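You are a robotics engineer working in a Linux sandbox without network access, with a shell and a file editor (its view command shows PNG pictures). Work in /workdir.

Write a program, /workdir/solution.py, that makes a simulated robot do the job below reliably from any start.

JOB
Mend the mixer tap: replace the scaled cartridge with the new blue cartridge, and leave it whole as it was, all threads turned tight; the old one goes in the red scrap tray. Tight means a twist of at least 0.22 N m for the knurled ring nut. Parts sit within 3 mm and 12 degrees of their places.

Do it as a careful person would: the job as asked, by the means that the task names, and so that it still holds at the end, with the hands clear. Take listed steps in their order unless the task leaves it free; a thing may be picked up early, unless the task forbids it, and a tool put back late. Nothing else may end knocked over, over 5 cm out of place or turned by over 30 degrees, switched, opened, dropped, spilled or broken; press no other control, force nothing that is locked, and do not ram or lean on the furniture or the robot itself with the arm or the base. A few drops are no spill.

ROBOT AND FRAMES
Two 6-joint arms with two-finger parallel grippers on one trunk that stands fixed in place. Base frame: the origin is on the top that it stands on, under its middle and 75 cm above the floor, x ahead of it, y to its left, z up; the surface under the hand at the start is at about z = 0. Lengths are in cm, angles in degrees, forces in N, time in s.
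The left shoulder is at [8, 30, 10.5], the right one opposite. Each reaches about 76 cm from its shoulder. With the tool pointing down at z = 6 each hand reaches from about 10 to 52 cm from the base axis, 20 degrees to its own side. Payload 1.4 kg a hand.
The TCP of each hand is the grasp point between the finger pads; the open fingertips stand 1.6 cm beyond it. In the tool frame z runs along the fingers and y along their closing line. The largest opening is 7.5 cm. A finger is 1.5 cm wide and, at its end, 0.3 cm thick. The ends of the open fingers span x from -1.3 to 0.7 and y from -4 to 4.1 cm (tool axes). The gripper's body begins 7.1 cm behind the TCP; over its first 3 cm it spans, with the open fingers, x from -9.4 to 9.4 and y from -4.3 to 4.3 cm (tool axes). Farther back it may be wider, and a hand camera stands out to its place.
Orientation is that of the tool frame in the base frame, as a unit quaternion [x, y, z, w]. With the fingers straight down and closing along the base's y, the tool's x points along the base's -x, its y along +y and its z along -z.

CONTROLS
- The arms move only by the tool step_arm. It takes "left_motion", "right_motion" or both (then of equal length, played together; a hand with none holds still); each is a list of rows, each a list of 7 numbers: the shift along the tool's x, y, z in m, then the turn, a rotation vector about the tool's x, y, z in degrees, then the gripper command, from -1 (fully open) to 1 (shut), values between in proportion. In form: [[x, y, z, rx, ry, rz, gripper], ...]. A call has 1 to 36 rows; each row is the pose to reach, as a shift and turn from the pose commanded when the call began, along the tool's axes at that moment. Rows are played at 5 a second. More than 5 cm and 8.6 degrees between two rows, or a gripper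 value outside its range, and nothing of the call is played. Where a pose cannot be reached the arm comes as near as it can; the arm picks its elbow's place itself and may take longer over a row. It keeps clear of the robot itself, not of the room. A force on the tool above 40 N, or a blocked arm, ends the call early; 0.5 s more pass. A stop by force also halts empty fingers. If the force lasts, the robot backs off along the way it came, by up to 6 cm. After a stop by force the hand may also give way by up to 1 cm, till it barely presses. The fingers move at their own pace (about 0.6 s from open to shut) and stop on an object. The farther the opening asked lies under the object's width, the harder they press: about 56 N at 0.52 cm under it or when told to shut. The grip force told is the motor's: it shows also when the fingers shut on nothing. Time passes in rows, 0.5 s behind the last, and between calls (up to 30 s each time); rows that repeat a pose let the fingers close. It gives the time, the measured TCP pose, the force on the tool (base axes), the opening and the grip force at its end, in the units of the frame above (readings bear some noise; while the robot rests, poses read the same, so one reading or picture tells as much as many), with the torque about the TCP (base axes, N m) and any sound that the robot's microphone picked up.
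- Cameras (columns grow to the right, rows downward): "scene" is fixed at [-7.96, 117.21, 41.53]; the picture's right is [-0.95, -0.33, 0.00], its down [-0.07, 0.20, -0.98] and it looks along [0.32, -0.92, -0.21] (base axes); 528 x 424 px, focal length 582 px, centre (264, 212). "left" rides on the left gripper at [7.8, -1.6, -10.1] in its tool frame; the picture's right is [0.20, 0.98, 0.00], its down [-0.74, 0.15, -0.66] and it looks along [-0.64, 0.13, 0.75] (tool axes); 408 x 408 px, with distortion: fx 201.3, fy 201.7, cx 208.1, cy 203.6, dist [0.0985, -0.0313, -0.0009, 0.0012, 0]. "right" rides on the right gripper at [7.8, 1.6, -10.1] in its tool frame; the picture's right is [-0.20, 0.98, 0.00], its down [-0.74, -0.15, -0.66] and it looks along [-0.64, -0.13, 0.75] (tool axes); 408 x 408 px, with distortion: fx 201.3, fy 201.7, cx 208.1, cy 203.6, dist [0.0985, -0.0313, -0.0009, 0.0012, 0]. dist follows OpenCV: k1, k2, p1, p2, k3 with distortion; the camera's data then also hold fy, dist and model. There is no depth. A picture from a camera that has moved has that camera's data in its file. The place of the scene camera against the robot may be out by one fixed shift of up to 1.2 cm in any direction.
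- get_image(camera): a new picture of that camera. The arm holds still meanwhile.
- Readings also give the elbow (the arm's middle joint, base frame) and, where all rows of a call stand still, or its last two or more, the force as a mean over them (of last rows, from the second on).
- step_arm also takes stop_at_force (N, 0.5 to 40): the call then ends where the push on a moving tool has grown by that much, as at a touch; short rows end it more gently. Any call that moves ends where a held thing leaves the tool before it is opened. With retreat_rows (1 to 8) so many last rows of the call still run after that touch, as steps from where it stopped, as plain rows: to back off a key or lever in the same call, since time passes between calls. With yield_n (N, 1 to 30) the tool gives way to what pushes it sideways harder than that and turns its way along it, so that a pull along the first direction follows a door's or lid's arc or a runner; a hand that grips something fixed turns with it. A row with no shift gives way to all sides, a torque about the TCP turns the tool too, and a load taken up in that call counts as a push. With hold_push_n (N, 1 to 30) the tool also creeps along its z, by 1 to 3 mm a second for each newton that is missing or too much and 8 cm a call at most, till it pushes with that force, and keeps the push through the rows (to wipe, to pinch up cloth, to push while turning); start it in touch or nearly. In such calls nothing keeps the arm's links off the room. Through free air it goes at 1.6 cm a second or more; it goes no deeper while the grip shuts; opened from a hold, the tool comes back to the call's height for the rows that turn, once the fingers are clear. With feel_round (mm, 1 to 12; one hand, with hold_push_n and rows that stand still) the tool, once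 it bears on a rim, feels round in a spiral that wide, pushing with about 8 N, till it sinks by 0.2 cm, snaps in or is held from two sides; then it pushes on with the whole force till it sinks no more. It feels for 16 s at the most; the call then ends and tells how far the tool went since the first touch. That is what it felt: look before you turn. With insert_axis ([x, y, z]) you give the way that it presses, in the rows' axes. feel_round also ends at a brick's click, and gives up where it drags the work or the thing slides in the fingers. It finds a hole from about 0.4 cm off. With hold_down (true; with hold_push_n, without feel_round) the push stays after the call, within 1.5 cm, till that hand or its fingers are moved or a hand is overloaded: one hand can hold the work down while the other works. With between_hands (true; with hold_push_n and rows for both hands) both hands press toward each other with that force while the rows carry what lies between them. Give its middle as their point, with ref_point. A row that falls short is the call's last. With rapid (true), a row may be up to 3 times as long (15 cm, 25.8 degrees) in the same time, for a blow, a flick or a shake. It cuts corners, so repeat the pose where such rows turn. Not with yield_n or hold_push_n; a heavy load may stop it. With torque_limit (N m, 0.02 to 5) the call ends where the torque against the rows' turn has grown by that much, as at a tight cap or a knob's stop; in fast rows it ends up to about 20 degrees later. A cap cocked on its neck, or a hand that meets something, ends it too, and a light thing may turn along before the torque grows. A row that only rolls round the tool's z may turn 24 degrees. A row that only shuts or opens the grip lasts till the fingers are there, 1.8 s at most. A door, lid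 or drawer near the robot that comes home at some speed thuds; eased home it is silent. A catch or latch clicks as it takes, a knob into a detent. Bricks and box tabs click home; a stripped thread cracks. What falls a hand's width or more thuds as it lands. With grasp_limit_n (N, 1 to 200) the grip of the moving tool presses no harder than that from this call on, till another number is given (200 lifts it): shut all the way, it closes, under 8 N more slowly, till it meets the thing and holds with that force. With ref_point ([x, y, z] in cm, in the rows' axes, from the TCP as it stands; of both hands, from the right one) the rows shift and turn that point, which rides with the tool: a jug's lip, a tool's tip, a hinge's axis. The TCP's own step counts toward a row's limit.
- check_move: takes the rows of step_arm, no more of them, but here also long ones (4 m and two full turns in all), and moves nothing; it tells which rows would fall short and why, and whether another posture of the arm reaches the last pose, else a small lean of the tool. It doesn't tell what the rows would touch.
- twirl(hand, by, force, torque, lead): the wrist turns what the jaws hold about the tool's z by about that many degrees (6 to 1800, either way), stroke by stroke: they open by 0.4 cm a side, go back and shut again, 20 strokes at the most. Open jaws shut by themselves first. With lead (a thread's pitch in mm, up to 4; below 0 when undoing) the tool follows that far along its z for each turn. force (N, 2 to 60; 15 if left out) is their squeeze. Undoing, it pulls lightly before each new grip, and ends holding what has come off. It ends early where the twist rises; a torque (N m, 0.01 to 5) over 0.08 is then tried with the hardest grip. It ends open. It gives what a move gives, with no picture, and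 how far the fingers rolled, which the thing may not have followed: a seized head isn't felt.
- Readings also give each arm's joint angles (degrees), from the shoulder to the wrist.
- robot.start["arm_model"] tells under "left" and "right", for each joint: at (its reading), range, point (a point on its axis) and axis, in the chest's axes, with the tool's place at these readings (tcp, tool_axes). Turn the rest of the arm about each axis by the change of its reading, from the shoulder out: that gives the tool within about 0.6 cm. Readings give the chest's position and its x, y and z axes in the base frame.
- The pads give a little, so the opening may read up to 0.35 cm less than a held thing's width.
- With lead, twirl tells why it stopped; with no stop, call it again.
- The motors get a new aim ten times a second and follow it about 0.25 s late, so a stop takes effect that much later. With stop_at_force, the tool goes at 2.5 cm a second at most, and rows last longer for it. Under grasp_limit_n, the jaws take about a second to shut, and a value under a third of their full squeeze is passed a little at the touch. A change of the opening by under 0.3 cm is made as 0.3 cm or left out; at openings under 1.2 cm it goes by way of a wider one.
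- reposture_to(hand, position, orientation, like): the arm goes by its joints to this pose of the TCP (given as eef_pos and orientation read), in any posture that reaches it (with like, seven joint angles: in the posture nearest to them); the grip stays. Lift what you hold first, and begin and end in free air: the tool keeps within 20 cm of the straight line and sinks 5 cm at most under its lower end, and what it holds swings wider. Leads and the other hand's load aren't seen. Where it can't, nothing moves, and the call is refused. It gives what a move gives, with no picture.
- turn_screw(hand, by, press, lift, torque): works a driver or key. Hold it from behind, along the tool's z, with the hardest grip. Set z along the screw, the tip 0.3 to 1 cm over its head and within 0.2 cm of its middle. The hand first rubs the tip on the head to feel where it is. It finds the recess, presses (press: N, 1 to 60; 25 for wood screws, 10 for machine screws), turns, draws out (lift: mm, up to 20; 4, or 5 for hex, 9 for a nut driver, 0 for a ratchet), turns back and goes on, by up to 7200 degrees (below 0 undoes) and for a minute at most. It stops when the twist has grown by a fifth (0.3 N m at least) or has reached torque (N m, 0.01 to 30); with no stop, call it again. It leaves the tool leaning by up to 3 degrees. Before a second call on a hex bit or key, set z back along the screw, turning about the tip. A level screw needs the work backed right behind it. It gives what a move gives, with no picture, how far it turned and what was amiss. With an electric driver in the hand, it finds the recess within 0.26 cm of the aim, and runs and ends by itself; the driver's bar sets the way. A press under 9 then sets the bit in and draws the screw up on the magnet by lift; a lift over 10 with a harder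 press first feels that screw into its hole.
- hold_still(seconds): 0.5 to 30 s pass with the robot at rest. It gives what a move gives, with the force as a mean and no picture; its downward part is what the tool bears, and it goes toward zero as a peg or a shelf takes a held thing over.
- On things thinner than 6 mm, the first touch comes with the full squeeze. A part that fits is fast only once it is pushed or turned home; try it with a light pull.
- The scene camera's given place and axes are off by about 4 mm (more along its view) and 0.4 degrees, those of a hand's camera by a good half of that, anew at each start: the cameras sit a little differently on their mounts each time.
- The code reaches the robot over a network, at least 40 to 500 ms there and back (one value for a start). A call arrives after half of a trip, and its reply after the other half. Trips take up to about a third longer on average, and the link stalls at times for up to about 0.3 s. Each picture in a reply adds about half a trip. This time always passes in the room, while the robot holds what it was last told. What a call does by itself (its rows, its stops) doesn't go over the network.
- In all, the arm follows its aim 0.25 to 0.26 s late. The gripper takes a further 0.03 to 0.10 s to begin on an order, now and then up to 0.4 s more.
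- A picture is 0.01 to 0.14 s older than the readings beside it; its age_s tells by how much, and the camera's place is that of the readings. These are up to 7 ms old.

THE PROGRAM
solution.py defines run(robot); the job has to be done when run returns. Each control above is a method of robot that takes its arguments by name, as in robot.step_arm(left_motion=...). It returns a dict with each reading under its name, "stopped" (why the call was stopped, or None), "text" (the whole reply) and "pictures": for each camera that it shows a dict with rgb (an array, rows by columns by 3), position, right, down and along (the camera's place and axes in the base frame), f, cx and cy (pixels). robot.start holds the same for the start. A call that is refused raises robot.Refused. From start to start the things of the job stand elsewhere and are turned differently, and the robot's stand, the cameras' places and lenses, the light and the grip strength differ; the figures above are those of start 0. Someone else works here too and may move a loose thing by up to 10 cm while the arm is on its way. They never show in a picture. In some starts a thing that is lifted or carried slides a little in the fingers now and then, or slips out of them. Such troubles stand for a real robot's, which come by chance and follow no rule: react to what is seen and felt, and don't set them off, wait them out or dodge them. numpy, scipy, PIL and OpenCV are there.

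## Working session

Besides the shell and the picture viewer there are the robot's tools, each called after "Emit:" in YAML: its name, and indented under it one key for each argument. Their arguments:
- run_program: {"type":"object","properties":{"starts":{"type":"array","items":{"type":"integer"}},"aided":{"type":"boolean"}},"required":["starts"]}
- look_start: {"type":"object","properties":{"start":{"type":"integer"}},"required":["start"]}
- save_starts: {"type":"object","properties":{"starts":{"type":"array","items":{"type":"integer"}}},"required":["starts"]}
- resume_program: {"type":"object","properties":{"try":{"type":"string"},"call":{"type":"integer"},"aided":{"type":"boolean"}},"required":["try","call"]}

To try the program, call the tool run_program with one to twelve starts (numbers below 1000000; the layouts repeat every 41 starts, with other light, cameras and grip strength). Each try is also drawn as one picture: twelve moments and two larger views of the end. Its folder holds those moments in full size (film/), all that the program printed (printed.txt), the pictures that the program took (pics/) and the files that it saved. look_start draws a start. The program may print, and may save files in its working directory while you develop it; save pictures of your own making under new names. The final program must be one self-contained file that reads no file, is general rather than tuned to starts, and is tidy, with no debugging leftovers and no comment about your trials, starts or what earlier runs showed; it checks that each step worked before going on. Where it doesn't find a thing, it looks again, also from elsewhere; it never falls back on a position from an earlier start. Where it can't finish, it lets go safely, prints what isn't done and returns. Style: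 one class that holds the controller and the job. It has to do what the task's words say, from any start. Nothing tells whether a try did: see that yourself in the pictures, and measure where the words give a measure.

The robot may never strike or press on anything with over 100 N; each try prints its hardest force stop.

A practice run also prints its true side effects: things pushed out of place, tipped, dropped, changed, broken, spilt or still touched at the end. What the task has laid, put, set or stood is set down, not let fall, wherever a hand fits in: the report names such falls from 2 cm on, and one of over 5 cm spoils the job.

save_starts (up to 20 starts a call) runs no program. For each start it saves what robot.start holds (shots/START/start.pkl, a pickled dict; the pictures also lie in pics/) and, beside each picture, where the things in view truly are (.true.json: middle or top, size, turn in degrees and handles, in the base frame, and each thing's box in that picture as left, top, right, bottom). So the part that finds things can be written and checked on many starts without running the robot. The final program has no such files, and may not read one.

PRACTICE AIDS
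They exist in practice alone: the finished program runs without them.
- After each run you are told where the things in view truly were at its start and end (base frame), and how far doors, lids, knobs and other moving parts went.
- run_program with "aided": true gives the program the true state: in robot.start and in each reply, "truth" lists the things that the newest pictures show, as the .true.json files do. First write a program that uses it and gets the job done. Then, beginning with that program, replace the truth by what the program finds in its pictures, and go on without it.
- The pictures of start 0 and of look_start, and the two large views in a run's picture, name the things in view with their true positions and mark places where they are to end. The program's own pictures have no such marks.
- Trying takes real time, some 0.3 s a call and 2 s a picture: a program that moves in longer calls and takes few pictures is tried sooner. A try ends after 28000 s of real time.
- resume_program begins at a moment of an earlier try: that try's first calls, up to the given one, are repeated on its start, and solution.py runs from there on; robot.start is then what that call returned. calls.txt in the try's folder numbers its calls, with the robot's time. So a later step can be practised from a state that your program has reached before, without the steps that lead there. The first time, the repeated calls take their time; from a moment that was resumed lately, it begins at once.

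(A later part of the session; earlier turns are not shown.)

```bash
cd /workdir && sed -n 520,960p src/job.py
```

```text
        """Whether the hand gets to a place without meeting the robot or the wall."""
        x, y, base = *place[:2], self.arm.base
        own_arm, other_arm = np.hypot(x - base[0], y - base[1]), np.hypot(x - base[0], y + base[1])
        return 6.5 < own_arm < 53 and other_arm > 22 and np.hypot(x, y) > 11 and y > WALL + 6 and (x > 8 or y > 42)

    def fits_near(self, name, pic, place, reach, *slants):
        """Fits of a part with its middle within reach of a place, for each way that it can rest, the best first."""
        others, place = self.on_tap(), np.r_[place[:2], self.ground_at(place)]
        search, fits = int(1.2 * reach * pic.focal[0] / norm(pic.pose[:3, 3] - place)), []
        for rest in rests_of(name):
            stack, middle = shape_of(name.replace('new', 'old'), rest), middle_of(name, rest)
            centre, found = inv(rest) @ frame(middle), []
            for yaw in range(0, 360, 8) if name == 'lever' or attitude(rest) == 'lying' else (0,):
                guess = upright(place, yaw) @ frame(middle * [-1, -1, 0]) @ rest
                points, tangents = seen_edges(pic, stack, guess)
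                found.append((best_shift(pic, *pixels_and_normals(pic, guess, points[::2], tangents[::2]), search)[1]
                              if len(points) > 30 else -1, guess))
            guesses = [guess for _, guess in sorted(found, key=lambda each: -each[0])[:2]]
            if attitude(rest) == 'lying' and name in ('nut', 'dome'):
                guesses.append(upright(place, 180) @ frame(-place) @ guesses[0])
            for guess in guesses:
                pose = match(pic, stack, guess, (3, 3, 0.1, 0.5, 0.5, 5), centre, others, search).pose
                on_edge = above(pose, self.arm.table + BOARD_TOP / 2 - place[2])
                fits += [match(pic, stack, start, (1, 1, 0.3, 2, 2, 5), centre, others, 2 if start is pose else 6)
                         for start in [pose] + [on_edge @ centre @ tilt @ inv(centre) for tilt in tilts(*slants)[1:]]]
        return sorted(fits, key=lambda each: -each.score)

    def fits_on_tap(self, name, pic):
        """Fits of a part that has fallen back onto the tap, level or askew, the best first."""
        spec, centre = PARTS[name], frame(UP * PARTS[name].height / 2)
        guesses = [raised(self.arm.places['plate'], height) @ centre @ tilt @ inv(centre)
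                   for height in np.arange(spec.seat, spec.entry + 0.1, 0.75) for tilt in tilts(16, 34)]
        return sorted((match(pic, {name: 0.0}, guess, (0.4, 0.4, 0.3, 4, 4, 5), centre, self.on_tap(), 10)
                       for guess in guesses), key=lambda each: -each.score)

    def tap_score(self, pic, *hiding):
        """How well a picture bears out those edges of the tap that no (name, pose) pair hides."""
        return match(pic, self.fitted, self.arm.places['plate'], (0.6, 0.6, 0.2, 0.2, 0.2, 2), WAIST, hiding, 6).score

    def recognise(self, name, pics, place):
        """The score and the pose of a part near a place that all these pictures bear out best."""
        centre, last, best = frame(middle_of(name, np.eye(4))), self.loose[name], (35.0, None, [])
        on_tap = norm(place[:2] - self.arm.places['plate'][:2, 3]) < 1
        slants = () if self.is_roomy(name, place) else (12, 24, 38)
        for first in pics:
            guesses = self.fits_on_tap(name, first) if on_tap else self.fits_near(name, first, place, 2.0, *slants)
            for pose in (each.pose for rank, each in enumerate(guesses) if rank < 4 or slant_of(name, each.pose) < 5):
                stack = {name: 0.0} if on_tap else shape_of(name.replace('new', 'old'), pose)
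                pose, fits = match_all(pics, stack, pose, centre, self.on_tap())
                views = [(pic, fit) for pic, fit in zip(pics, fits)
                         if fit.support > 0.5 and self.looks_like(name, pic, fit.pose)]
                score = sum(fit.score for fit in fits) - min(slant_of(name, pose), 10)
                score += FAINT.get(f'{attitude(pose)} {name}', 0)
                score += 12 * (attitude(pose) == attitude(last) != 'standing' and norm((pose - last)[:2, 3]) < 6)
                if on_tap and score > best[0]:
                    score -= max(sum(self.tap_score(pic) - self.tap_score(pic, (name, pose)) for pic in pics), 0)
                note('  hypothesis', middle_of(name, pose), 'tilt', tilt_of(pose), 'yaw', yaw_of(pose), [f's{each.support:.2f} e{each.score:.0f}' for each in fits], score, len(views))  #DBG
                if len(views) > 1 and score > best[0]:
                    best = score, pose, sorted(views, key=lambda each: -each[1].score)
        score, pose, views = best
        if views: note('examined', name, middle_of(name, pose), 'tilt', tilt_of(pose), 'yaw', yaw_of(pose), 'score', score)  #DBG
        if views: show(views[0][0], shape_of(name, pose), views[0][1], self.on_tap())  #DBG
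        if views and name == 'new cartridge' and attitude(pose) == 'standing':
            yaws = [yaw for yaw in (key_turn(pic, fit.pose) for pic, fit in views) if yaw is not None]
            pose = raised(pose, 0, yaws[0] if yaws else 180 - self.turned_away(pose))
        return score, pose

    def turned_away(self, pose):
        """By how much a part's key or handle is turned away from the arm's base."""
        return wrap(yaw_of(pose) + 90 - bearing_of(pose[:3, 3] - self.arm.base))

    def likely_places(self, name):
        """Looks over the table and yields places where a part may be: clear ones at once, doubtful ones last."""
        arm, last, tap = self.arm, self.loose[name][:3, 3], self.arm.places['plate'][:3, 3]
        spots = [carry(upright(arm.base, -np.sign(arm.base[1]) * bearing), [reach, 0, 0]) for reach, bearings in (
            (14, (60, 0, -60)), (25, (70, 40, 5, -30, -65, -100)), (39, (60, 35, 5, -25, -55))) for bearing in bearings]
        hints = [(25.0 if norm((last - tap)[:2]) < 12 else 20.0, tap)]
        hints += [(21.5, middle_of(name, self.loose[name]))] * (attitude(self.loose[name]) != 'standing')
        for spot in [last] + sorted(filter(self.can_work_at, spots), key=lambda each: norm(each - last)):
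            pic = self.view(spot, 19.0 if norm(spot - arm.base) > 18 else 12.5, 3.0)
            for place in list(filter(self.can_work_at, odd_spots(pic, arm.table + 1.8, self.on_tap(), 20)))[:20]:
                fit = self.fits_near(name, pic, place, 3.5 if name == 'lever' else 2.5)[0]
                if fit.score > 7 and fit.support > 0.45 and self.looks_like(name, pic, fit.pose):
                    hints.append((fit.score + 8 * (norm(fit.pose[:2, 3] - last[:2]) < 6), middle_of(name, fit.pose)))
            hints.sort(key=lambda each: -each[0])
            note('search', name, spot, [(place, round(score)) for score, place in hints[:4]])  #DBG
            show(pic, {}, None, self.on_tap())  #DBG
            while hints and hints[0][0] > 21:
                yield hints.pop(0)[1]
        yield from (place for _, place in hints[:16])

    def find_part(self, name):
        """Searches for a part that is not where it was, looking at each likely place from three sides."""
        tap, score, pose = self.arm.places['plate'], 0.0, None
        tried = [(middle_of(other, at), 1.0) for other, at in self.loose.items()
                 if other != name and other not in self.astray]
        for place in filter(self.can_work_at, self.likely_places(name)):
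            if any(norm((place - other)[:2]) < gap for other, gap in tried):
                continue
            tried.append((place, 2.0))
            height = 18.0 if norm(place[:2] - tap[:2, 3]) < 18 else 12.5
            pics = [self.view(place, height, 3.0, azimuth) for azimuth in (0, 70, -70)]
            for pic in pics: show(pic, {name: 0.0}, SimpleNamespace(pose=upright(place), support=-1.0), self.on_tap())  #DBG
            score, pose = max((score, pose), self.recognise(name, pics, place), key=lambda each: each[0])
            if score > 48:
                break
        if pose is None:
            raise LookupError(f'the {name} was not found')
        self.astray.discard(name)
        local = inv(tap) @ pose
        if norm(carry(local, UP)[:2]) < 0.4 and tilt_of(local) < 13:
            self.fitted[name] = max(local[2, 3], PARTS[name].seat)
            del self.loose[name]
            raise RuntimeError(f'the {name} has fallen onto the tap')
        self.loose[name] = pose
        if (tilt_of(pose) > 6 or self.beyond('board', pose[:3, 3]) > -PARTS[name].radius
                or PARTS[name].keyed and abs(self.turned_away(pose)) > 100):
            self.astray.add(name)

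    def pose_of(self, name):
        return raised(self.arm.places['plate'], self.fitted[name]) if name in self.fitted else self.loose[name]

    def sight(self, name):
        """Looks at a part that is to be gripped; if it has gone, it is searched for and the step fails."""
        pic = self.picture()
        if name in self.fitted:
            self.tap_in(pic)
        else:
            pose = self.spot_part(name, pic)
            if pose is None or norm(step_of(inv(self.loose[name]) @ pose)[3:]) > 25:
                self.find_part(name)
                raise RuntimeError(f'the {name} has moved')
            self.loose[name] = pose
        return self.pose_of(name)

    def check_held(self, pic):
        """Measures how the held part sits between the fingers: about as before, or slid downward."""
        name, guess = self.holding, pic.tool @ self.held
        pads = inv(guess) @ upright(carry(pic.tool, UP * 0.8), azimuth_of(pic.tool))
        stack = {name: 0.0} if attitude(self.held_rest) == 'standing' else shape_of(name, self.held_rest)
        fit = max((match_part(name, pic, stack, guess, (0.12, 0.05, 0.12, 0.6, 1.5, 2), pads, self.on_tap(), search)
                   for search in (5, 0)), key=lambda each: each.support)
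        if fit.support < 0.7:
            slid = [match(pic, stack, guess @ pads @ nudge([0, 0, -slide, 0, tip, 0]) @ inv(pads),
                          (0.1, 0.05, 0.5, 1.5, 8, 8), pads, self.on_tap(), 10, (5, 3, 2, 1.5))
                    for slide in (0, 0.5, 1.0, 1.5) for tip in (-12, 0, 12)]
            slid = [each for each in slid
                    if abs(each.pose[2, 3] - guess[2, 3]) > 0.45 or tilt_of(inv(guess) @ each.pose) > 6]
            fit = max([fit] + slid, key=lambda each: each.support + 0.14 * (each is fit))
        note('held', name, step_of(inv(pic.tool @ self.held @ pads) @ fit.pose @ pads), 'support', fit.support)  #DBG
        show(pic, stack, fit, self.on_tap())  #DBG
        if fit.support > 0.42:
            self.held = inv(pic.tool) @ by_key(name, pic, fit.pose)
        return fit.support > 0.42

    def has_slid(self):
        """Whether the held part has moved so far in the fingers that it needs a new grip."""
        gripped = UP * (PARTS[self.holding].hold - 0.8)
        return (norm(carry(self.held, gripped) - carry(self.first_held, gripped)) > 0.6
                or tilt_of(inv(self.first_held) @ self.held) > (6 if self.holding == 'nut' else 10))

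    def clutter(self, name):
        """Points within the things on the table, but for this part."""
        table = self.arm.table
        ticks = np.arange(-8, 58, 0.6), np.arange(-45, 72, 0.6), np.arange(0.9, 15) + table
        grid = np.stack(np.meshgrid(*ticks), -1).reshape(-1, 3)
        x, y, z = (grid - UP * table).T
        solid = (self.ground_at(grid) > grid[:, 2]) | (np.abs(self.beyond('tray', grid) + 0.3) < 0.45) & (z < 2.2)
        middle, half = self.arm.places['plate'][1, 3], 30.0
        if name in self.loose and middle_of(name, self.loose[name])[0] > LEAFLET + 1:
            # A part that is seen beyond the leaflet's foot lies beside the leaflet.
            half = max(abs(self.loose[name][1, 3] - middle) - 4, 6)
        solid |= (np.abs(x - LEAFLET - 0.73 * z) < 0.4) & (np.abs(y - middle) < half)
        solid |= (np.hypot(x, y) < 7) | (np.hypot(x - 6, np.abs(y) - 30) < 4.5)
        for other, pose in self.on_tap() + [each for each in self.loose.items() if each[0] != name]:
            solid |= inside(SHAPES[other], carry(inv(pose), grid), 0.15)
        return grid[solid]

    # Gripping and setting down

    def effort(self, pose, rise, grip):
        """How awkward it is to hold a part by this grip from a pose up to rise above it."""
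        joints = [self.joints_for(raised(pose, height) @ grip, 3.5) for height in (rise, 0)]
        return np.inf if joints[0] is None or joints[1] is None else abs(joints[0][5]) / 15

    def best_grip(self, name, source, rise, target=None, target_rise=0.0):
        """The grip that leans least and lets a part go up from source and down to target. Gives its cost too."""
        azimuths = np.array([60, 75, 90, 105, 120, 270] if name == 'lever' else range(0, 360, 15))
        best, clutter = (np.inf, None), self.clutter(name) if name in self.loose else np.zeros((0, 3))
        clutter = clutter[clutter[:, 2] > source[2, 3] + 0.4]
        for lean in (0,) if name == 'nut' else range(0, 42, 3):
            if lean >= best[0]:
                break
            grips = [grip_on(name, azimuth, lean) for azimuth in azimuths]
            costs = lean + np.array([self.effort(source, rise, grip) for grip in grips])
            costs += [crowding(clutter, source @ grip, PARTS[name].width + 2.2) for grip in grips]
            if target is not None:
                later = np.array([self.effort(target, target_rise, grip) for grip in grips])
                costs += later if PARTS[name].keyed else later.min()
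            if PARTS[name].keyed:
                costs += np.abs(wrap(azimuths - 90)) / 8
            else:
                costs += [sum(40 * (inv(tried) @ source @ grip)[1, 1] ** 2 for tried in self.tried_grips
                              if norm((tried - source)[:2, 3]) < 1.5) for grip in grips]
            if costs.min() < best[0]:
                best = costs.min(), grips[costs.argmin()]
        return best

    def best_turn(self, target, rise):
        """The target, turned about its axis if that suits the arm that holds a part much better."""
        grip = self.held_rest @ inv(self.held)
        yaw = min(range(0, 360, 15), key=lambda each: self.effort(raised(target, 0, each), rise, grip) + 3 * bool(each))
        return raised(target, 0, yaw)

    def open(self, opening):
        self.holding = None
        self.arm.grip = max(-1.0, 1 - 2 * opening / 7.5)
        self.stay(3)

    def come_to(self, name, grip, opening):
        """Brings the fingers to a part, looking on the way."""
        hover = max(3.5, 15.2 - self.fitted[name] - PARTS[name].hold + FINGERTIP) if name in self.fitted else 3.5
        self.travel(above(self.pose_of(name) @ grip, hover), opening)
        for _ in range(3):
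            before = self.pose_of(name)
            pose = self.sight(name)
            if norm(pose[:2, 3] - before[:2, 3]) < 0.6:
                break
            self.glide(above(pose @ grip, hover))
        self.settle(above(pose @ grip, 2.8), 0.35)
        if self.sink(above(pose @ grip, 0.7), 0.0, TOUCH, 0.15) > 0.5:
            raise RuntimeError(f'something is in the way of the fingers at the {name}')
        goal = self.sight(name) @ grip
        if name in self.loose:
            goal = above(goal, max(self.sink(above(goal, 0.1), 0.5, TOUCH, 0.0), 0))
        self.settle(goal, 0.11)

    def take_hold(self, name, slack=0.4):
        """Shuts the fingers, which must stop within slack of the part's width."""
        self.arm.grip = 1.0
        self.stay(6, grasp_limit_n=PARTS[name].squeeze)
        self.held_width = float(self.read('grip_width'))
        if abs(self.held_width - PARTS[name].width) > slack:
            self.open(PARTS[name].width + 2)
            raise RuntimeError(f'the fingers missed the {name}')
        self.holding, self.held = name, inv(self.tool()) @ self.pose_of(name)
        self.held[1, 3] -= carry(self.held, UP * (PARTS[name].hold - 0.8))[1]
        self.first_held, self.held_rest = self.held, footing(name, self.pose_of(name))[1]

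    def grasp(self, name, grip):
        """Grips a part, given the tool's pose in the part's frame."""
        if grip is None:
            raise RuntimeError(f'the {name} is out of reach')
        note('GRASP', name, step_of(grip @ frame(axes=DOWN)))  #DBG
        self.come_to(name, grip, PARTS[name].width + 2.2)
        self.take_hold(name)

    def lose_hold(self):
        name, self.holding = self.holding, None
        if name not in self.fitted:
            self.loose[name] = at_height(levelled(self.tool()), self.arm.table)
            self.astray.add(name)
        raise RuntimeError(f'the {name} slipped out of the fingers')

    def push(self):
        """How hard the tool presses down, beyond the joints' friction."""
        return self.read('contact_force')[2] - self.arm.drag

    def sink(self, goal, free, limit, lowest=-0.9, watch=None):
        """Lowers the tool toward goal till it presses with limit or a part snaps in. Gives its height above goal.

        More than free above goal it should meet nothing; there it is steered onto the line that leads down to goal.
        watch, if given, tells how far it truly is from that line.
        """
        height, step, drags = self.aimed()[2, 3] - goal[2, 3], 0.3, []
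        self.heard.clear()
        while True:
            height -= step
            stopped = self.glide(above(goal, height))
            *aside, actual = (self.tool() - goal)[:3, 3]
            step = 0.3 if self.push() < 12 else 0.15
            note('  sink', height, actual, np.array(aside))  #DBG
            if actual > free and actual - height < 0.5 and self.push() < 12:
                drags.append(self.read('contact_force')[2])
                self.arm.drag = np.clip(np.median(drags), 0, 8)
                self.trim(above(goal, height), 0.7)
                if watch:
                    seen = watch()
                    note('  seen', seen)  #DBG
                    goal, aside = frame([*(aside - seen), 0]) @ goal, seen
                if actual < free + 0.45 and norm(aside) > (0.06 if watch else 0.08) and len(drags) < 9:
                    step = 0.06
            elif self.push() > limit and actual - height > 0.1 or self.read('contact_force')[2] > 33:
                return actual
            if stopped or 'snap' in self.heard or actual < lowest or height < actual - 2.5:
                return actual

    def unload(self):
        """Takes the push off the tool where it has got to."""
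        self.glide(at_height(self.aimed(), self.tool()[2, 3] + 0.05), pace=0.4)

    def let_go(self, rise=3.5):
        self.open(PARTS[self.holding].width + 1.4)
        self.glide(above(self.aimed(), rise), pace=1.0)

    def touch_down(self, target):
        """Lowers the held part from just above a pose till the ground bears it."""
        goal = target @ inv(self.held)
        self.settle(above(goal, 1.5), 0.2)
        if not -1.8 < self.sink(goal, 0.5, TOUCH, -1.8) < 1.0:
            raise RuntimeError(f'the {self.holding} does not come to rest where it should')
        self.unload()
        self.loose[self.holding] = self.tool() @ self.held

    def set_down(self, ground):
        """Sets the held part down on a frame on the ground, the way up that it was gripped."""
        self.travel(above(ground @ self.held_rest @ inv(self.held), 2.6))
        self.check_held(self.picture())
        self.touch_down(ground @ self.held_rest)
        self.let_go()

    def pick_up(self, name, grip):
        """Grips a loose part and lifts it. A grip that fails is remembered."""
        if grip is not None:
            self.tried_grips.append(self.loose[name] @ grip)
        self.grasp(name, grip)
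        del self.loose[name]
        self.glide(above(self.aimed(), 2.0), pace=0.5)
        self.check_held(self.picture())
        self.tried_grips.clear()

    def free_spot(self):
        """A pose on the board for the held part, away from the other parts and from the tap."""
        name, arm = self.holding, self.arm
        pic = self.view(arm.places['board'][:3, 3], 20.0, 3.0)
        if not self.track('board', pic):
            pic = self.find_flat('board')[0]
        board = at_height(levelled(arm.places['board']), arm.table + BOARD_TOP)
        tap = arm.places['plate']
        taken = [(tap[:2, 3], 15.0), (carry(tap, [0, -9, 0])[:2], 10.0), (arm.base[:2], 18.0)]
        for other, pose in self.loose.items():
            if other != name:
                taken.append((pose[:2, 3], 10.0 if 'cartridge' in other else 7.0))
                taken += [(carry(pose, [0, -6, 0])[:2], 6.0)] * (other == 'lever')
        for spot in odd_spots(pic, board[2, 3] + 1, self.in_hand(pic), 42):
            in_view = visible(pic, spot + [corner for corner, _ in square(1.5, 0)], others=self.in_hand(pic)).all()
            if in_view and self.beyond('board', spot) < -1.8 and all(norm(spot[:2] - point) > 4 for point, _ in taken):
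                note('unknown thing at', spot)  #DBG
                taken.append((spot[:2], 7.0))
        options, grip = [], inv(self.held)
        for x in np.arange(-7.5, 7.6, 1):
            for y in np.arange(-8.5, 8.6, 1):
                place = carry(board, [x, y, 0])
                for aside in (0, 45, -45, 90, -90):
                    pose = upright(place, bearing_of(place - arm.base) + aside - azimuth_of(grip))
                    ends = [place, carry(pose, [0, -6, 0])] if name == 'lever' else [place]
                    room = min(norm(end[:2] - point) - gap + 5 * k
                               for k, end in enumerate(ends) for point, gap in taken)
                    cost = abs(norm((place - arm.base)[:2]) - 27) / 6 - norm([x, y]) / 4 - min(room, 0.5) * 10
                    cost += abs(aside) / 5 + max(abs(self.turned_away(pose)) - 30, 0) * PARTS[name].keyed
                    options.append((cost, pose, [grip]))
        return self.clearest(name, options, PARTS[name].width + 1.4)[0]

    # Fallen parts

    def clearest(self, name, options, opening):
        """Of several (cost, ground frame, tool poses in it), the one that best keeps clear of the things about."""
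        clutter, best = self.clutter(name), (np.inf, None, None)
        for cost, ground, tools in sorted(options, key=lambda each: each[0]):
            for tool in tools:
                if cost < best[0]:
                    cost += crowding(clutter[clutter[:, 2] > ground[2, 3] + 0.4], ground @ tool, opening)
                if cost < best[0]:
                    cost += self.effort(ground, 3.5, tool)
            if cost < best[0]:
                best = cost, ground, tools
        if best[1] is None:
            raise LookupError(f'the {name} is out of reach')
        note('clearest', best[0], best[1][:3, 3], yaw_of(best[1]), step_of(best[2][0] @ frame(axes=DOWN)))  #DBG
        return best[1:]

    def gather(self, name):
        """Picks a part up from wherever it has fallen, as it lies, by a grip that has not failed before."""
        pose, options = self.loose[name], []
        ground, rest = footing(name, pose)
        if slant_of(name, pose) > 8:
            ground = pose @ inv(rest)
        azimuths = (0, 180) if attitude(rest) == 'lying' else range(0, 360, 15)
        if name == 'lever':
            azimuths = [bearing_of(rest[:3, 1]) + side + aside for side in (0, 180) for aside in (0, -12, 12, -24, 24)]
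        for azimuth, lean in product(azimuths, range(-36, 37, 6)):
            tool = pinch(pad_height(name, rest), azimuth, lean)
            at = ground @ tool
            cost = (360 - tilt_of(tool) - tilt_of(at)) / 2 + 60 * abs(at[2, 1])
            cost += 60 * sum(norm(step_of(inv(at) @ other) * [10, 10, 10, 1, 1, 1]) < 25 for other in self.tried_grips)
            options.append((cost, ground, [tool]))
        self.pick_up(name, inv(pose) @ ground @ self.clearest(name, options, PARTS[name].width + 2.2)[1][0])

    def is_roomy(self, name, place, reach=4.5):
        """Whether the ground within reach of a place is level, and clear of the tap and the other parts."""
        around = place + [corner for corner, _ in square(reach, 0)]
        others = [middle_of(other, pose) for other, pose in self.loose.items() if other != name]
        return (np.ptp(self.ground_at(around)) == 0 and self.beyond('plate', place) > reach
                and all(norm((place - other)[:2]) > reach + 2.5 for other in others))

    def free_lane(self, later_tools=()):
        """A frame on level ground for the held part, with room for the hand now and in later poses."""
        arm, options = self.arm, []
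        tools = [*later_tools, self.held_rest @ inv(self.held)]
        for reach in range(18, 37, 3):
            for bearing in range(-72, 110, 6):
                place = carry(upright(arm.base, bearing), [reach, 0, 0])
                on_table = place[0] > 2 and place[1] < arm.places['board'][1, 3] + 24
                if on_table and self.can_work_at(place) and self.is_roomy(self.holding, place):
                    cost = abs(reach - 27) / 2 + 4 * (self.beyond('board', place) > 0)
                    options += [(cost, upright(place + UP * self.ground_at(place), bearing + aside), tools)
                                for aside in (45, 60, 72, 90, -45, -60, -72, -90)]
        return self.clearest(self.holding, options, PARTS[self.holding].width + 2.2)[0]

    def take_by_middle(self, name, height):
        """Picks a fallen part up from above, across its middle, with the pads at this height on it."""
        spec, pose = PARTS[name], self.loose[name]
        lengthwise = pose[:3, 1 if name == 'lever' else 2]
        ground = upright(carry(pose, UP * spec.height / 2) - UP * spec.radius, bearing_of(lengthwise))
        options = [(abs(lean) + abs(aside), ground, [pinch(height, side + aside, lean)])
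                   for side in (0, 180) for aside in (0, -15, 15) for lean in range(-24, 25, 12)]
        goal = ground @ self.clearest(name, options, spec.width + 2.6)[1][0]
        self.travel(above(goal, 4.5), spec.width + 2.6)
        self.settle(above(goal, max(self.sink(goal, 1.5, TOUCH, 0.0), 0)), 0.2)
        self.take_hold(name, slack=spec.width - 0.6)
        self.held_rest = inv(ground) @ self.loose.pop(name)
        self.glide(above(self.aimed(), 2.0), pace=0.5)

    def carry_clear(self, name):
        """Takes a part that leans or has no room, and leaves it to settle on level ground."""
        self.take_by_middle(name, PARTS[name].radius)
        self.set_down(self.free_lane())

    def lean_over(self, name):
        """Holds a part that lies on its side by its faces, leans it past its balance and draws the fingers out."""
        self.take_by_middle(name, PARTS[name].radius + 0.7)
```

```bash
cd /workdir && sed -n 960,1361p src/job.py
```

```text
        self.take_by_middle(name, PARTS[name].radius + 0.7)
        rim = frame(self.held_rest[:3, 3] * [1, 1, 0])
        self.held_rest = rim @ frame(axes=turn(50 * np.cross(self.held_rest[:3, 2], UP))) @ inv(rim) @ self.held_rest
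        target = self.free_lane() @ self.held_rest
        self.travel(above(target @ inv(self.held), 2.6))
        self.touch_down(target)
        self.picture()  #DBG
        self.open(self.held_width + 1.0)
        self.glide(raised(self.aimed(), -4.0), pace=0.5)

    def turn_up(self, name):
        """Lays the held part down, grips it with the hand leaning one way, and sets it down leaning the other.

        That stands a cartridge up; an inverted part comes onto its edge, and a ring is then pushed over.
        """
        if not PARTS[name].keyed:
            self.held = raised(self.held, 0, -azimuth_of(self.held_rest @ inv(self.held)))
        self.set_down(self.free_lane(turning_grips(name, self.held_rest)))
        pose = self.sight(name)
        ground, rest = footing(name, pose)
        before, after = turning_grips(name, rest)
        self.grasp(name, inv(pose) @ ground @ before)
        self.glide(above(self.aimed(), 5.0), pace=0.5)
        self.glide(above(ground @ after, 2.6))
        self.picture()  #DBG
        self.touch_down(ground @ after @ self.held)
        self.picture()  #DBG
        self.let_go()
        if name in ('nut', 'dome', 'collar'):
            self.push_over(name)

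    def push_over(self, name):
        """Rolls a part that stands on its edge onto its underside with the tips of the shut fingers."""
        spec, ground = PARTS[name], footing(name, self.loose[name])[0]
        pivot, spoke = np.array([0.9 - spec.hold, 0, 0]), np.array([spec.height, 0, 1.45 * spec.radius])
        tips = [pivot + spoke + [1.5, 0, 0]]
        tips += [pivot + turn([0, -angle, 0]) @ spoke + UP * angle / 150 for angle in range(0, 76, 15)]
        options = [(lean + min(azimuth % 180, -azimuth % 180) / 10, ground,
                    [frame(tip) @ pinch(0.56, azimuth, lean) for tip in tips])
                   for azimuth in range(0, 360, 30) for lean in range(0, 31, 10)]
        start, *path = (ground @ tool for tool in self.clearest(name, options, 0.0)[1])
        self.travel(above(start, 2.5), opening=0.0)
        self.settle(start, 0.15)
        self.play([self.leaned(tool) for tool in path], pace=0.25)
        self.glide(above(path[-1], 3.5), pace=1.0)

    def put_by(self, name):
        """Stands a part that is off the tap on the board, whichever way it has fallen."""
        for _ in range(10):
            if not self.holding:
                self.find_part(name)
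                pose = self.loose[name]
                if name not in self.astray:
                    return
                if 'cartridge' in name or tilt_of(pose) < 28 or pose[2, 3] > 7:
                    self.gather(name)
                elif name == 'lever' and attitude(pose) == 'lying' and slant_of(name, pose) < 15:
                    self.lean_over(name)
                elif slant_of(name, pose) > 10 or not self.is_roomy(name, pose[:3, 3], 3.0):
                    self.carry_clear(name)
                elif attitude(pose) == 'lying':
                    self.push_over(name)
                else:
                    self.gather(name)
            elif tilt_of(self.held_rest) < 1:
                self.set_down(self.free_spot())
                self.astray.discard(name)
                if name != 'new cartridge' and abs(self.turned_away(self.sight(name))) * PARTS[name].keyed < 100:
                    return
            else:
                self.turn_up(name)
        raise RuntimeError(f'the {name} cannot be stood up')

    # Work on the tap

    def draw_off(self, name):
        """Pulls the held part up until it is clear of the tap."""
        spec, start = PARTS[name], self.aimed()
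        rise = spec.seat + spec.guided - (inv(self.arm.places['plate']) @ start @ self.held)[2, 3]
        if self.glide(above(start, rise), pace=0.25) or self.tool()[2, 3] < start[2, 3] + rise - 1.0:
            raise RuntimeError(f'the {name} does not come off')
        del self.fitted[name]
        self.glide(above(start, rise + max(spec.entry + 1.5 - spec.seat - spec.guided, 0)), pace=0.6)
        pic = self.picture()
        self.check_held(pic)
        self.track('plate', pic)

    def strokes(self):
        """The grips on the nut at the two ends of a turning stroke, as azimuths on the tap."""
        tap = self.arm.places['plate']
        middle = bearing_of(tap[:3, 3] - self.arm.base) - yaw_of(tap)
        return middle - 84, middle + 84

    def round_nut(self, start, end, lift):
        """Moves the tool about the nut from one azimuth to another."""
        nut = raised(self.pose_of('nut'), lift)
        azimuths = np.linspace(start, end, int(abs(end - start) / 15) + 2)[1:]
        self.play([self.leaned(nut @ grip_on('nut', azimuth)) for azimuth in azimuths])

    def wind(self, start, end, lift):
        """Turns the gripped nut in steps till it resists. Gives the twist that it bore over three steps, in N m."""
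        way, now, twists, borne = np.sign(end - start), start, [0.0] * 3, 0.0
        while abs(end - now) > 0.5 and borne < 0.5:
            step = way * min(14 if twists[-1] < 0.18 else 3, abs(end - now))
            self.fitted['nut'] += step * PITCH / 360
            self.round_nut(now, now + step, lift)
            now += step
            self.twists.append(-way * self.read('torque')[2])
            twists.append(self.twists[-1] - np.median(self.twists))
            borne = max(borne, twists[-1] if twists[-1] > 0.85 else min(twists[-3:]))
            drift = norm(self.tool()[:2, 3] - self.aimed()[:2, 3])
            note('  step', round(now - start), round(twists[-1], 2), drift)  #DBG
            if drift > 0.9:
                break
        if twists[-1] > 0.18:
            self.round_nut(now, now - way * twists[-1] * 7, lift)
        return borne

    def regrip_nut(self, azimuth):
        """Opens the fingers, goes round to this azimuth, looks at the nut and grips it again."""
        tap = self.arm.places['plate']
        middle = np.mean(self.strokes())
        self.open(PARTS['nut'].width + 1.8)
        self.round_nut(middle + wrap(azimuth_of(inv(tap) @ self.aimed()) - middle), azimuth, 0.2)
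        self.fitted['nut'] = PARTS['nut'].seat + np.clip(self.seat_gap('nut'), 0, 0.6)
        self.settle(self.pose_of('nut') @ grip_on('nut', azimuth), 0.12)
        self.take_hold('nut')

    def nut_is_free(self):
        """Pulls lightly on the nut and tells if it follows."""
        start, before = self.aimed(), self.tool()[2, 3]
        for pull in np.arange(0.2, 2.0, 0.2):
            self.glide(above(start, pull))
            risen, force = self.tool()[2, 3] - before, -self.read('contact_force')[2] - 1.5 * self.arm.drag
            note('  pull', pull, risen, self.read('contact_force'))  #DBG
            if force > 8:
                break
            if risen > 0.6:
                return True
        self.glide(start)
        return False

    def unscrew(self):
        """Turns the nut off its thread, stroke by stroke."""
        low, high = self.strokes()
        self.grasp('nut', grip_on('nut', low))
        for _ in range(14):
            self.wind(low, high, 0.12)
            if self.nut_is_free():
                tool, nut = self.tool(), self.pose_of('nut')
                self.held = inv(tool) @ raised(nut, tool[2, 3] - (nut @ grip_on('nut', 0))[2, 3])
                return
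            self.regrip_nut(low)
        raise RuntimeError('the nut does not come off')

    def take_off(self, name):
        if name == 'nut':
            self.unscrew()
        else:
            self.grasp(name, self.best_grip(name, self.pose_of(name), PARTS[name].guided)[1])
        self.draw_off(name)

    def remove(self, name):
        """Takes a part off the tap and stands it on the board."""
        if name in self.fitted:
            self.take_off(name)
        self.put_by(name)

    def scrap_cost(self, hand):
        """The cheapest way for this hand to take the old cartridge from the tap to the tray: cost, grip and place."""
        self.arm = self.arms[hand]
        places = {**self.arms['right'].places, **self.arms['left'].places, **self.arm.places}
        tray = at_height(levelled(places['tray']), self.arm.table + TRAY_FLOOR)
        outward = tray[:3, 3] - self.arm.base
        tray[:3, 3] -= outward * [1, 1, 0] / norm(outward) * np.clip(norm(outward) - 40, 0, 2.5)
        tray[1, 3] += np.clip(WALL + 14 - tray[1, 3], 0, 2.5)
        source = raised(places['plate'], PARTS['old cartridge'].seat)
        return (*self.best_grip('old cartridge', source, PARTS['old cartridge'].guided, tray, 3.0), tray)

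    def use_hand(self, hand):
        """Changes over to this hand, and calibrates it if that is still to do. The idle arm lifts its forearm."""
        if self.arm.hand != hand:
            self.rest()
            self.play([self.arm.command + PARKING])
            self.arm = self.arms[hand]
            if self.tool()[2, 3] > 2 * CLEAR:
                self.play([self.arm.command - PARKING])
        if not self.arm.calibrated:
            self.calibrate()

    def choose_scrap_hand(self):
        """Keeps the left hand for the old cartridge unless the tray is hard for it to reach."""
        arm, costs = self.arm, {hand: self.scrap_cost(hand)[0] for hand in ('right', 'left')}
        note('scrap costs', costs)  #DBG
        self.arm = arm
        self.use_hand('right' if costs['left'] > max(20, costs['right']) else 'left')

    def scrap(self):
        """Sets the old cartridge down in the tray, and looks whether it is there."""
        name = 'old cartridge'
        self.use_hand(self.arm.hand)
        if name in self.fitted:
            self.find_flat('tray')
            self.grasp(name, self.scrap_cost(self.arm.hand)[1])
            self.draw_off(name)
        if not self.holding:
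            try:
                self.find_part(name)
                self.gather(name)
            except LookupError:
                self.use_hand(self.other_hand())
                raise
        self.find_flat('tray')
        self.set_down(self.best_turn(self.scrap_cost(self.arm.hand)[2], 3.0))
        self.sight(name)
        self.find_flat('tray')
        if self.beyond('tray', middle_of(name, self.loose[name])) > -1.5:
            raise RuntimeError(f'the {name} is not in the tray')

    def aim(self, yaw, height):
        """Holds the part over the tap's axis at this height and looks at both. Gives the pose of its seat."""
        for _ in range(4):
            self.settle(raised(self.arm.places['plate'], height, yaw) @ inv(self.held), 0.15)
            pic = self.picture()
            if not self.check_held(pic) or self.has_slid():
                raise RuntimeError(f'the {self.holding} does not sit right in the fingers')
            tap = self.tap_in(pic)
            error = step_of(inv(raised(tap, height, yaw)) @ pic.tool @ self.held)
            note('aim', error)  #DBG
            if norm(error[:2]) < 0.25 and abs(error[5]) < 2:
                break
        return raised(tap, PARTS[self.holding].seat, yaw)

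    def off_axis(self):
        """By how much the held part's underside is off the tap's axis in a new picture."""
        pic = self.picture()
        tap = self.tap_in(pic)
        return tap[:2, :2] @ (inv(tap) @ pic.tool @ self.held)[:2, 3]

    def put_on(self, name):
        """Lowers the held part onto the tap till it is past every rim. Gives the tool's pose with the part seated.

        Where the part lands on a rim, it is lifted and tried again a little aside, along a spiral.
        """
        spec, tap = PARTS[name], self.arm.places['plate']
        yaw = 0.0 if spec.keyed else yaw_of(inv(tap) @ self.best_turn(raised(tap, spec.seat), spec.guided))
        if name == 'nut':
            yaw = self.strokes()[1] - azimuth_of(inv(self.held))
        if name == 'lever':
            # The fit starts a little nearer to the camera, so that it takes the bevel's outer edge.
            self.held = frame(0.22 * self.arm.mount[:3, 3] / norm(self.arm.mount[:3, 3])) @ self.held
        self.travel(raised(tap, spec.entry + 1.9, yaw) @ inv(self.held))
        pic = self.picture()
        self.check_held(pic)
        self.tap_in(pic)
        for count in range(12):
            goal = self.aim(yaw, spec.seat + spec.rim + 1.6) @ inv(self.held)
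            aside = turn(UP * 137.5 * count)[:2, 0] * 0.06 * np.sqrt(count)
            gap = self.sink(goal, spec.rim + 0.25, TOUCH, watch=lambda: self.off_axis() - aside)
            goal = at_height(self.aimed(), goal[2, 3])
            if name == 'new cartridge' and gap < spec.rim - 0.5:
                gap = self.sink(goal, np.inf, spec.push + count)
            note('landed', name, gap, aside)  #DBG
            if gap < spec.past:
                return goal
            if name == 'new cartridge' and gap < 1.2:
                yaw = -yaw + 4 * (yaw <= 0)
        raise RuntimeError(f'the {name} does not go on')

    def seat_gap(self, name):
        """How far a part on the tap stands above its seat, by a new picture."""
        pic = self.picture()
        seat = raised(self.tap_in(pic), PARTS[name].seat)
        below, centre = [each for each in self.on_tap() if each[0] != name], frame(UP * PARTS[name].height / 2)
        fit = max((match(pic, shape_of(name, seat), raised(seat, gap), (0.06, 0.06, 0.3, 1.5, 1.5, 5), centre, below)
                   for gap in (0.0, 0.3, 0.6, 1.0, 1.5)), key=lambda each: each.support)
        note('seat gap', name, step_of(inv(seat) @ fit.pose), fit.support)  #DBG
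        show(pic, shape_of(name, seat), fit, below)  #DBG
        if fit.support < 0.45:
            raise RuntimeError(f'the {name} is not seen on the tap')
        return (inv(seat) @ fit.pose)[2, 3]

    def press_home(self, name):
        """Presses on a part from above with the fingertips."""
        spec = PARTS[name]
        lift = spec.height + FINGERTIP - spec.hold
        grip = above(self.best_grip(name, raised(self.pose_of(name), lift), 1.0)[1], lift)
        self.come_to(name, above(grip, 1.0), spec.press)
        self.sink(raised(self.arm.places['plate'], spec.seat) @ grip, 0.7, 28)
        self.glide(at_height(self.aimed(), 17.5), pace=1.0)
        self.open(spec.width + 1.4)

    def screw_on(self):
        """Turns the nut onto its thread, stroke by stroke, till it bears well over the twist that counts as tight."""
        low, high = self.strokes()
        self.fitted['nut'] = (inv(self.arm.places['plate']) @ self.tool())[2, 3] - PARTS['nut'].hold
        slips = 0
        for count in range(14):
            twist = self.wind(high, low, -0.1)
            note('stroke', count, twist)  #DBG
            slips += twist > 0.35
            if twist > 0.5 or slips == 3:
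                return
            self.regrip_nut(high)
        raise RuntimeError('the nut does not get tight')

    def refit(self, name):
        """Puts a part on the tap, makes it fast, and looks whether it is in its seat."""
        spec = PARTS[name]
        self.use_hand('left')
        if name in self.fitted:
            self.take_off(name)
        if self.holding or name in self.astray or attitude(self.loose[name]) != 'standing':
            self.put_by(name)
        seat = raised(self.arm.places['plate'], spec.seat)
        self.pick_up(name, self.best_grip(name, self.loose[name], 3.5, seat, spec.guided)[1])
        goal = self.put_on(name)
        self.fitted[name] = spec.seat
        if name == 'nut':
            self.screw_on()
        else:
            if spec.snaps and 'snap' not in self.heard:
                self.sink(goal, np.inf, spec.push)
            self.unload()
        self.fitted[name] = spec.seat
        self.let_go(spec.entry + 2.5 - spec.seat)
        gap = self.seat_gap(name)
        if spec.press is not None and (gap > 0.2 or spec.snaps and 'snap' not in self.heard):
            self.press_home(name)
            gap = self.seat_gap(name)
        if gap > 0.28:
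            self.fitted[name] += gap
            raise RuntimeError(f'the {name} is not in its seat')

    def look_round(self):
        """Finds the tray with the right hand's camera; the tap, the board and the new cartridge with the left one's."""
        if self.arm.hand == 'right':
            self.find_flat('tray')
        self.use_hand('left')
        self.loose['new cartridge'] = self.find_flat('board')[1].pose
        self.find_part('new cartridge')

    def back_off(self):
        """Lets go of a part that is still on the tap, and takes the hand up."""
        if self.holding in self.fitted:
            self.glide(self.tool())
            self.open(PARTS[self.holding].width + 1.4)
        self.glide(self.overhead(self.aimed()), pace=0.6)

    def give_up(self):
        """Sets down what the hand holds, where there is room or else straight below, and takes the hand away."""
        with suppress(*self.troubles):
            self.back_off()
        for find_room in (self.free_spot, self.free_lane):
            with suppress(*self.troubles):
                if self.holding:
                    self.set_down(find_room())
        with suppress(*self.troubles):
            if self.holding:
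                self.sink(at_height(self.aimed(), self.arm.table), np.inf, TOUCH, 0.0)
                self.unload()
                self.let_go()
        with suppress(*self.troubles):
            if not self.holding:
                self.rest()

    def attempt(self, step, *names):
        """Tries a step up to six times. Gives None if it worked, else the last trouble."""
        for count in range(6):
            try:
                if count:
                    self.back_off()
                return step(*names)
            except self.troubles as trouble:
                note('TROUBLE', trouble, [each.name for each in traceback.extract_tb(trouble.__traceback__)][1:])  #DBG
                last = trouble
        return last

    def steps(self):
        """The job as a list of (words, method, arguments)."""
        covers = ('lever', 'collar', 'dome', 'nut')
        return ([('find the tap, the tray and the new cartridge', self.look_round)]
                + [(f'take the {name} off', self.remove, name) for name in covers]
                + [('get a hand to the old cartridge', self.choose_scrap_hand),
                   ('put the old cartridge in the tray', self.scrap)]
                + [(f'fit the {name}', self.refit, name) for name in ('new cartridge', *covers[::-1])]
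                + [('take the hand away', self.rest)])

    def work(self):
        steps = self.steps()
        for index, (_, step, *names) in enumerate(steps):
            if checkpoint(self, index, step, names): continue  #DBG
            trouble = self.attempt(step, *names)
            if trouble:
                self.give_up()
                print(f'Stopped: {trouble}. Not done: ' + '; '.join(words for words, *_ in steps[index:]) + '.')
                return
        print('The tap is mended, and the old cartridge is in the tray.')


def run(robot):
    TapRepair(robot).work()
```

```bash
cd /workdir && diff dev/job_v11.py src/job.py; cat dev/wrap.py; cat dev/env.py; cat dev/sum.sh; cat dev/ed.py
```

```text
561c561
<         centre, best = frame(middle_of(name, np.eye(4))), (35.0, None, [])
---
>         centre, last, best = frame(middle_of(name, np.eye(4))), self.loose[name], (35.0, None, [])
572a573
>                 score += 12 * (attitude(pose) == attitude(last) != 'standing' and norm((pose - last)[:2, 3]) < 6)
595a597
>         hints += [(21.5, middle_of(name, self.loose[name]))] * (attitude(self.loose[name]) != 'standing')
934c936
<                                 for aside in (45, 60, 72, -45, -60, -72)]
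---
>                                 for aside in (45, 60, 72, 90, -45, -60, -72, -90)]
937,938c939,940
<     def carry_clear(self, name):
<         """Takes a part that leans or has no room by its middle, and leaves it to settle on level ground."""
---
>     def take_by_middle(self, name, height):
>         """Picks a fallen part up from above, across its middle, with the pads at this height on it."""
942c944
<         options = [(abs(lean) + abs(aside), ground, [pinch(spec.radius, side + aside, lean)])
---
>         options = [(abs(lean) + abs(aside), ground, [pinch(height, side + aside, lean)])
949a952,955
> 
>     def carry_clear(self, name):
>         """Takes a part that leans or has no room, and leaves it to settle on level ground."""
>         self.take_by_middle(name, PARTS[name].radius)
951a958,969
>     def lean_over(self, name):
>         """Holds a part that lies on its side by its faces, leans it past its balance and draws the fingers out."""
>         self.take_by_middle(name, PARTS[name].radius + 0.7)
>         rim = frame(self.held_rest[:3, 3] * [1, 1, 0])
>         self.held_rest = rim @ frame(axes=turn(50 * np.cross(self.held_rest[:3, 2], UP))) @ inv(rim) @ self.held_rest
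>         target = self.free_lane() @ self.held_rest
>         self.travel(above(target @ inv(self.held), 2.6))
>         self.touch_down(target)
>         self.picture()  #DBG
>         self.open(self.held_width + 1.0)
>         self.glide(raised(self.aimed(), -4.0), pace=0.5)
> 
955c973
<         That stands a cartridge up; an inverted part comes onto its edge, and is then pushed over.
---
>         That stands a cartridge up; an inverted part comes onto its edge, and a ring is then pushed over.
970c988
<         if 'cartridge' not in name:
---
>         if name in ('nut', 'dome', 'collar'):
997a1016,1017
>                 elif name == 'lever' and attitude(pose) == 'lying' and slant_of(name, pose) < 15:
>                     self.lean_over(name)


# ---- development wrapper ----
import pickle, base64, zlib, traceback, time as _time, os
np.set_printoptions(suppress=True, precision=2, linewidth=220)
_LOG = open('log.txt', 'w')
_S = SimpleNamespace(calls=CALLS0, truth=None, n=0, job=None, drop=None)
def note(*a):
    _LOG.write(' '.join(f'{x:.2f}' if isinstance(x, (float, np.floating)) else str(x) for x in a) + '\n'); _LOG.flush()
def trace(job, rows):
    r = job.reading; a = job.arm
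    extra = [l for l in r['text'].split('\n') if l.strip() and not l.startswith(('left_', 'right_', 'chest', 'time', 'left joints', 'right joints', 'truth'))]
    want = job.pose_at(a.command - a.bias); got = job.tool()
    note(f'    #{_S.calls} t{r["time"]} n{rows} {a.hand[0]}', want[:3, 3], 'err', got[:3, 3] - want[:3, 3], np.round(step_of(got @ inv(want))[3:], 1), 'F', r[a.hand + '_contact_force'], 'T', r[a.hand + '_torque'], 'w', r[a.hand + '_grip_width'], r[a.hand + '_gripper_force'], r['stopped'] or '', extra or '')
def show(pic, stack, fit, others=()):
    _S.n += 1
    p = {k: v for k, v in vars(pic).items() if k != 'edges'}; p['rgb'] = np.uint8(p['rgb'])
    pickle.dump(dict(pic=p, stack=dict(stack), fit=fit and vars(fit), others=list(others), truth=_S.truth, call=_S.calls, holding=_S.job and _S.job.holding), open(f'fit{_S.n:03d}_{(list(stack) or ["sea"])[-1].split()[-1 if "ca" not in (list(stack) or [""])[-1] else -2][:3]}.pkl', 'wb'))
    note(f'      [fit{_S.n:03d}]')
class _Robot:
    def __init__(s, r): s._r = r; s.start = r.start; s.Refused = r.Refused; s._last = None
    def __getattr__(s, k):
        def f(**kw):
            if _S.job is not None: _ALL.write(pickle.dumps((_S.calls, snapshot(_S.job)))); _ALL.flush()
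            if _S.drop is not None and k == 'step_arm' and _S.job.holding and _S.job.holding not in _S.job.fitted:
                key = _S.job.arm.hand + '_motion'; rows = kw[key]
                if _S.drop < len(rows):
                    cut = _S.drop; _S.drop = None
                    rows = rows[:cut] + [r[:6] + [-0.6] for r in (rows[cut:] + rows[-1:] * 2)[:2]]
                    s._r.step_arm(**{key: rows})
                    out = s._r.step_arm(**{key: [[0, 0, 0, 0, 0, 0, 1]] * 5}); _S.calls += 2
                    out['stopped'] = 'DROPPED'; note('DROP', _S.job.holding, out[_S.job.arm.hand + '_eef_pos'])
                    return out
                _S.drop -= len(rows)
            out = getattr(s._r, k)(**kw); _S.calls += 1
            t = out.get('truth')
            if t and k == 'get_image':
                t = t['things'] if isinstance(t, dict) else t
                _S.truth = t
                cur = {x['name']: (tuple(x['centre']), x['yaw'], x['tilt']) for x in t if 'centre' in x and 'yaw' in x and 'tilt' in x}
                s._last = s._last or {}
                ch = {n: v for n, v in cur.items() if s._last.get(n) != v}; s._last.update(cur)
                if ch: note('      truth', '; '.join(f'{n.split()[-2][:5]}.{n.split()[-1][:4]} {list(v[0])} y{v[1]:.0f} t{v[2]}' for n, v in ch.items()))
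            return out
        return f
_ALL = open('allstates.pkl', 'wb')
def snapshot(job):
    st = {k: v for k, v in vars(job).items() if k not in ('robot', 'reading', 'troubles')}
    keep = {h: a.pictures for h, a in job.arms.items()}
    for a in job.arms.values(): a.pictures = []
    raw = pickle.dumps((st, _S.calls, {k: v for k, v in job.reading.items() if k not in ('pictures', 'truth')}))
    for h, a in job.arms.items(): a.pictures = keep[h]
    return raw
def checkpoint(job, index, step, names):
    if index < FIRST: return True
    if index > LAST + 1: return True
    note('=====', index, step.__name__, names, 'call', _S.calls, 'cpu', _time.process_time())
    open(f'state{index:02d}.pkl', 'wb').write(snapshot(job))
    return index > LAST
def run(robot):
    r = _Robot(robot)
    try:
        if STATE:
            job = TapRepair.__new__(TapRepair); st, _, reading = pickle.loads(zlib.decompress(base64.b64decode(STATE)))
            vars(job).update(st); job.robot = r; job.reading = reading
            vars(job).setdefault('tried_grips', []); job.troubles = RuntimeError, LookupError, np.linalg.LinAlgError, robot.Refused
            for a in job.arms.values(): vars(a).setdefault('calibrated', bool(a.offset.any()))
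        else:
            job = TapRepair(r)
        _S.job = job
        EXTRA(job) if EXTRA else job.work()
    except Exception:
        note(traceback.format_exc()); print(traceback.format_exc()[-700:])
    note('END call', _S.calls, 'cpu', _time.process_time())
import sys,glob,pickle
sys.path.insert(0,'/workdir/dev')
from ov import *
import ov
src=open('/workdir/src/geo.py').read()+open('/workdir/src/job.py').read()
G={}
exec(compile(src,'all','exec'),G)
G.update(note=lambda *a:None,show=lambda *a:None,trace=lambda *a:None)
globals().update({k:v for k,v in G.items() if not k.startswith('__')})
np.set_printoptions(suppress=True,precision=2,linewidth=220)
def job_of(run,index=None):
    f=open(glob.glob(f'/workdir/runs/{run}'+('' if '_' in run else '*')+'/allstates.pkl')[0],'rb'); last=None
    while True:
        try: c,raw=pickle.load(f)
        except EOFError: break
        last=raw
        if index is not None and c>=index: break
    st,_,reading=pickle.loads(last)
    job=TapRepair.__new__(TapRepair); vars(job).update(st); job.reading=reading
    return job
import geo; geo.SHAPES=SHAPES
class Refused(Exception): pass
for r in /workdir/runs/$1_start*; do n=$(basename $r); printf "== $n: "; grep -E 'TROUBLE|^stroke [0-9]+ (0\.[2-9]|1)|^landed' $r/log.txt | sed 's/\[[^]]*\]//; s/landed //' | awk '{printf "%s; ", $0} END{print ""}' | cut -c1-700; done
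def rep(s,a,b):
    assert s.count(a)==1,(s.count(a),a)
    return s.replace(a,b)
def cut(s,a,b,new):
    i=s.index(a); k=s.index(b,i); return s[:i]+new+s[k:]
```

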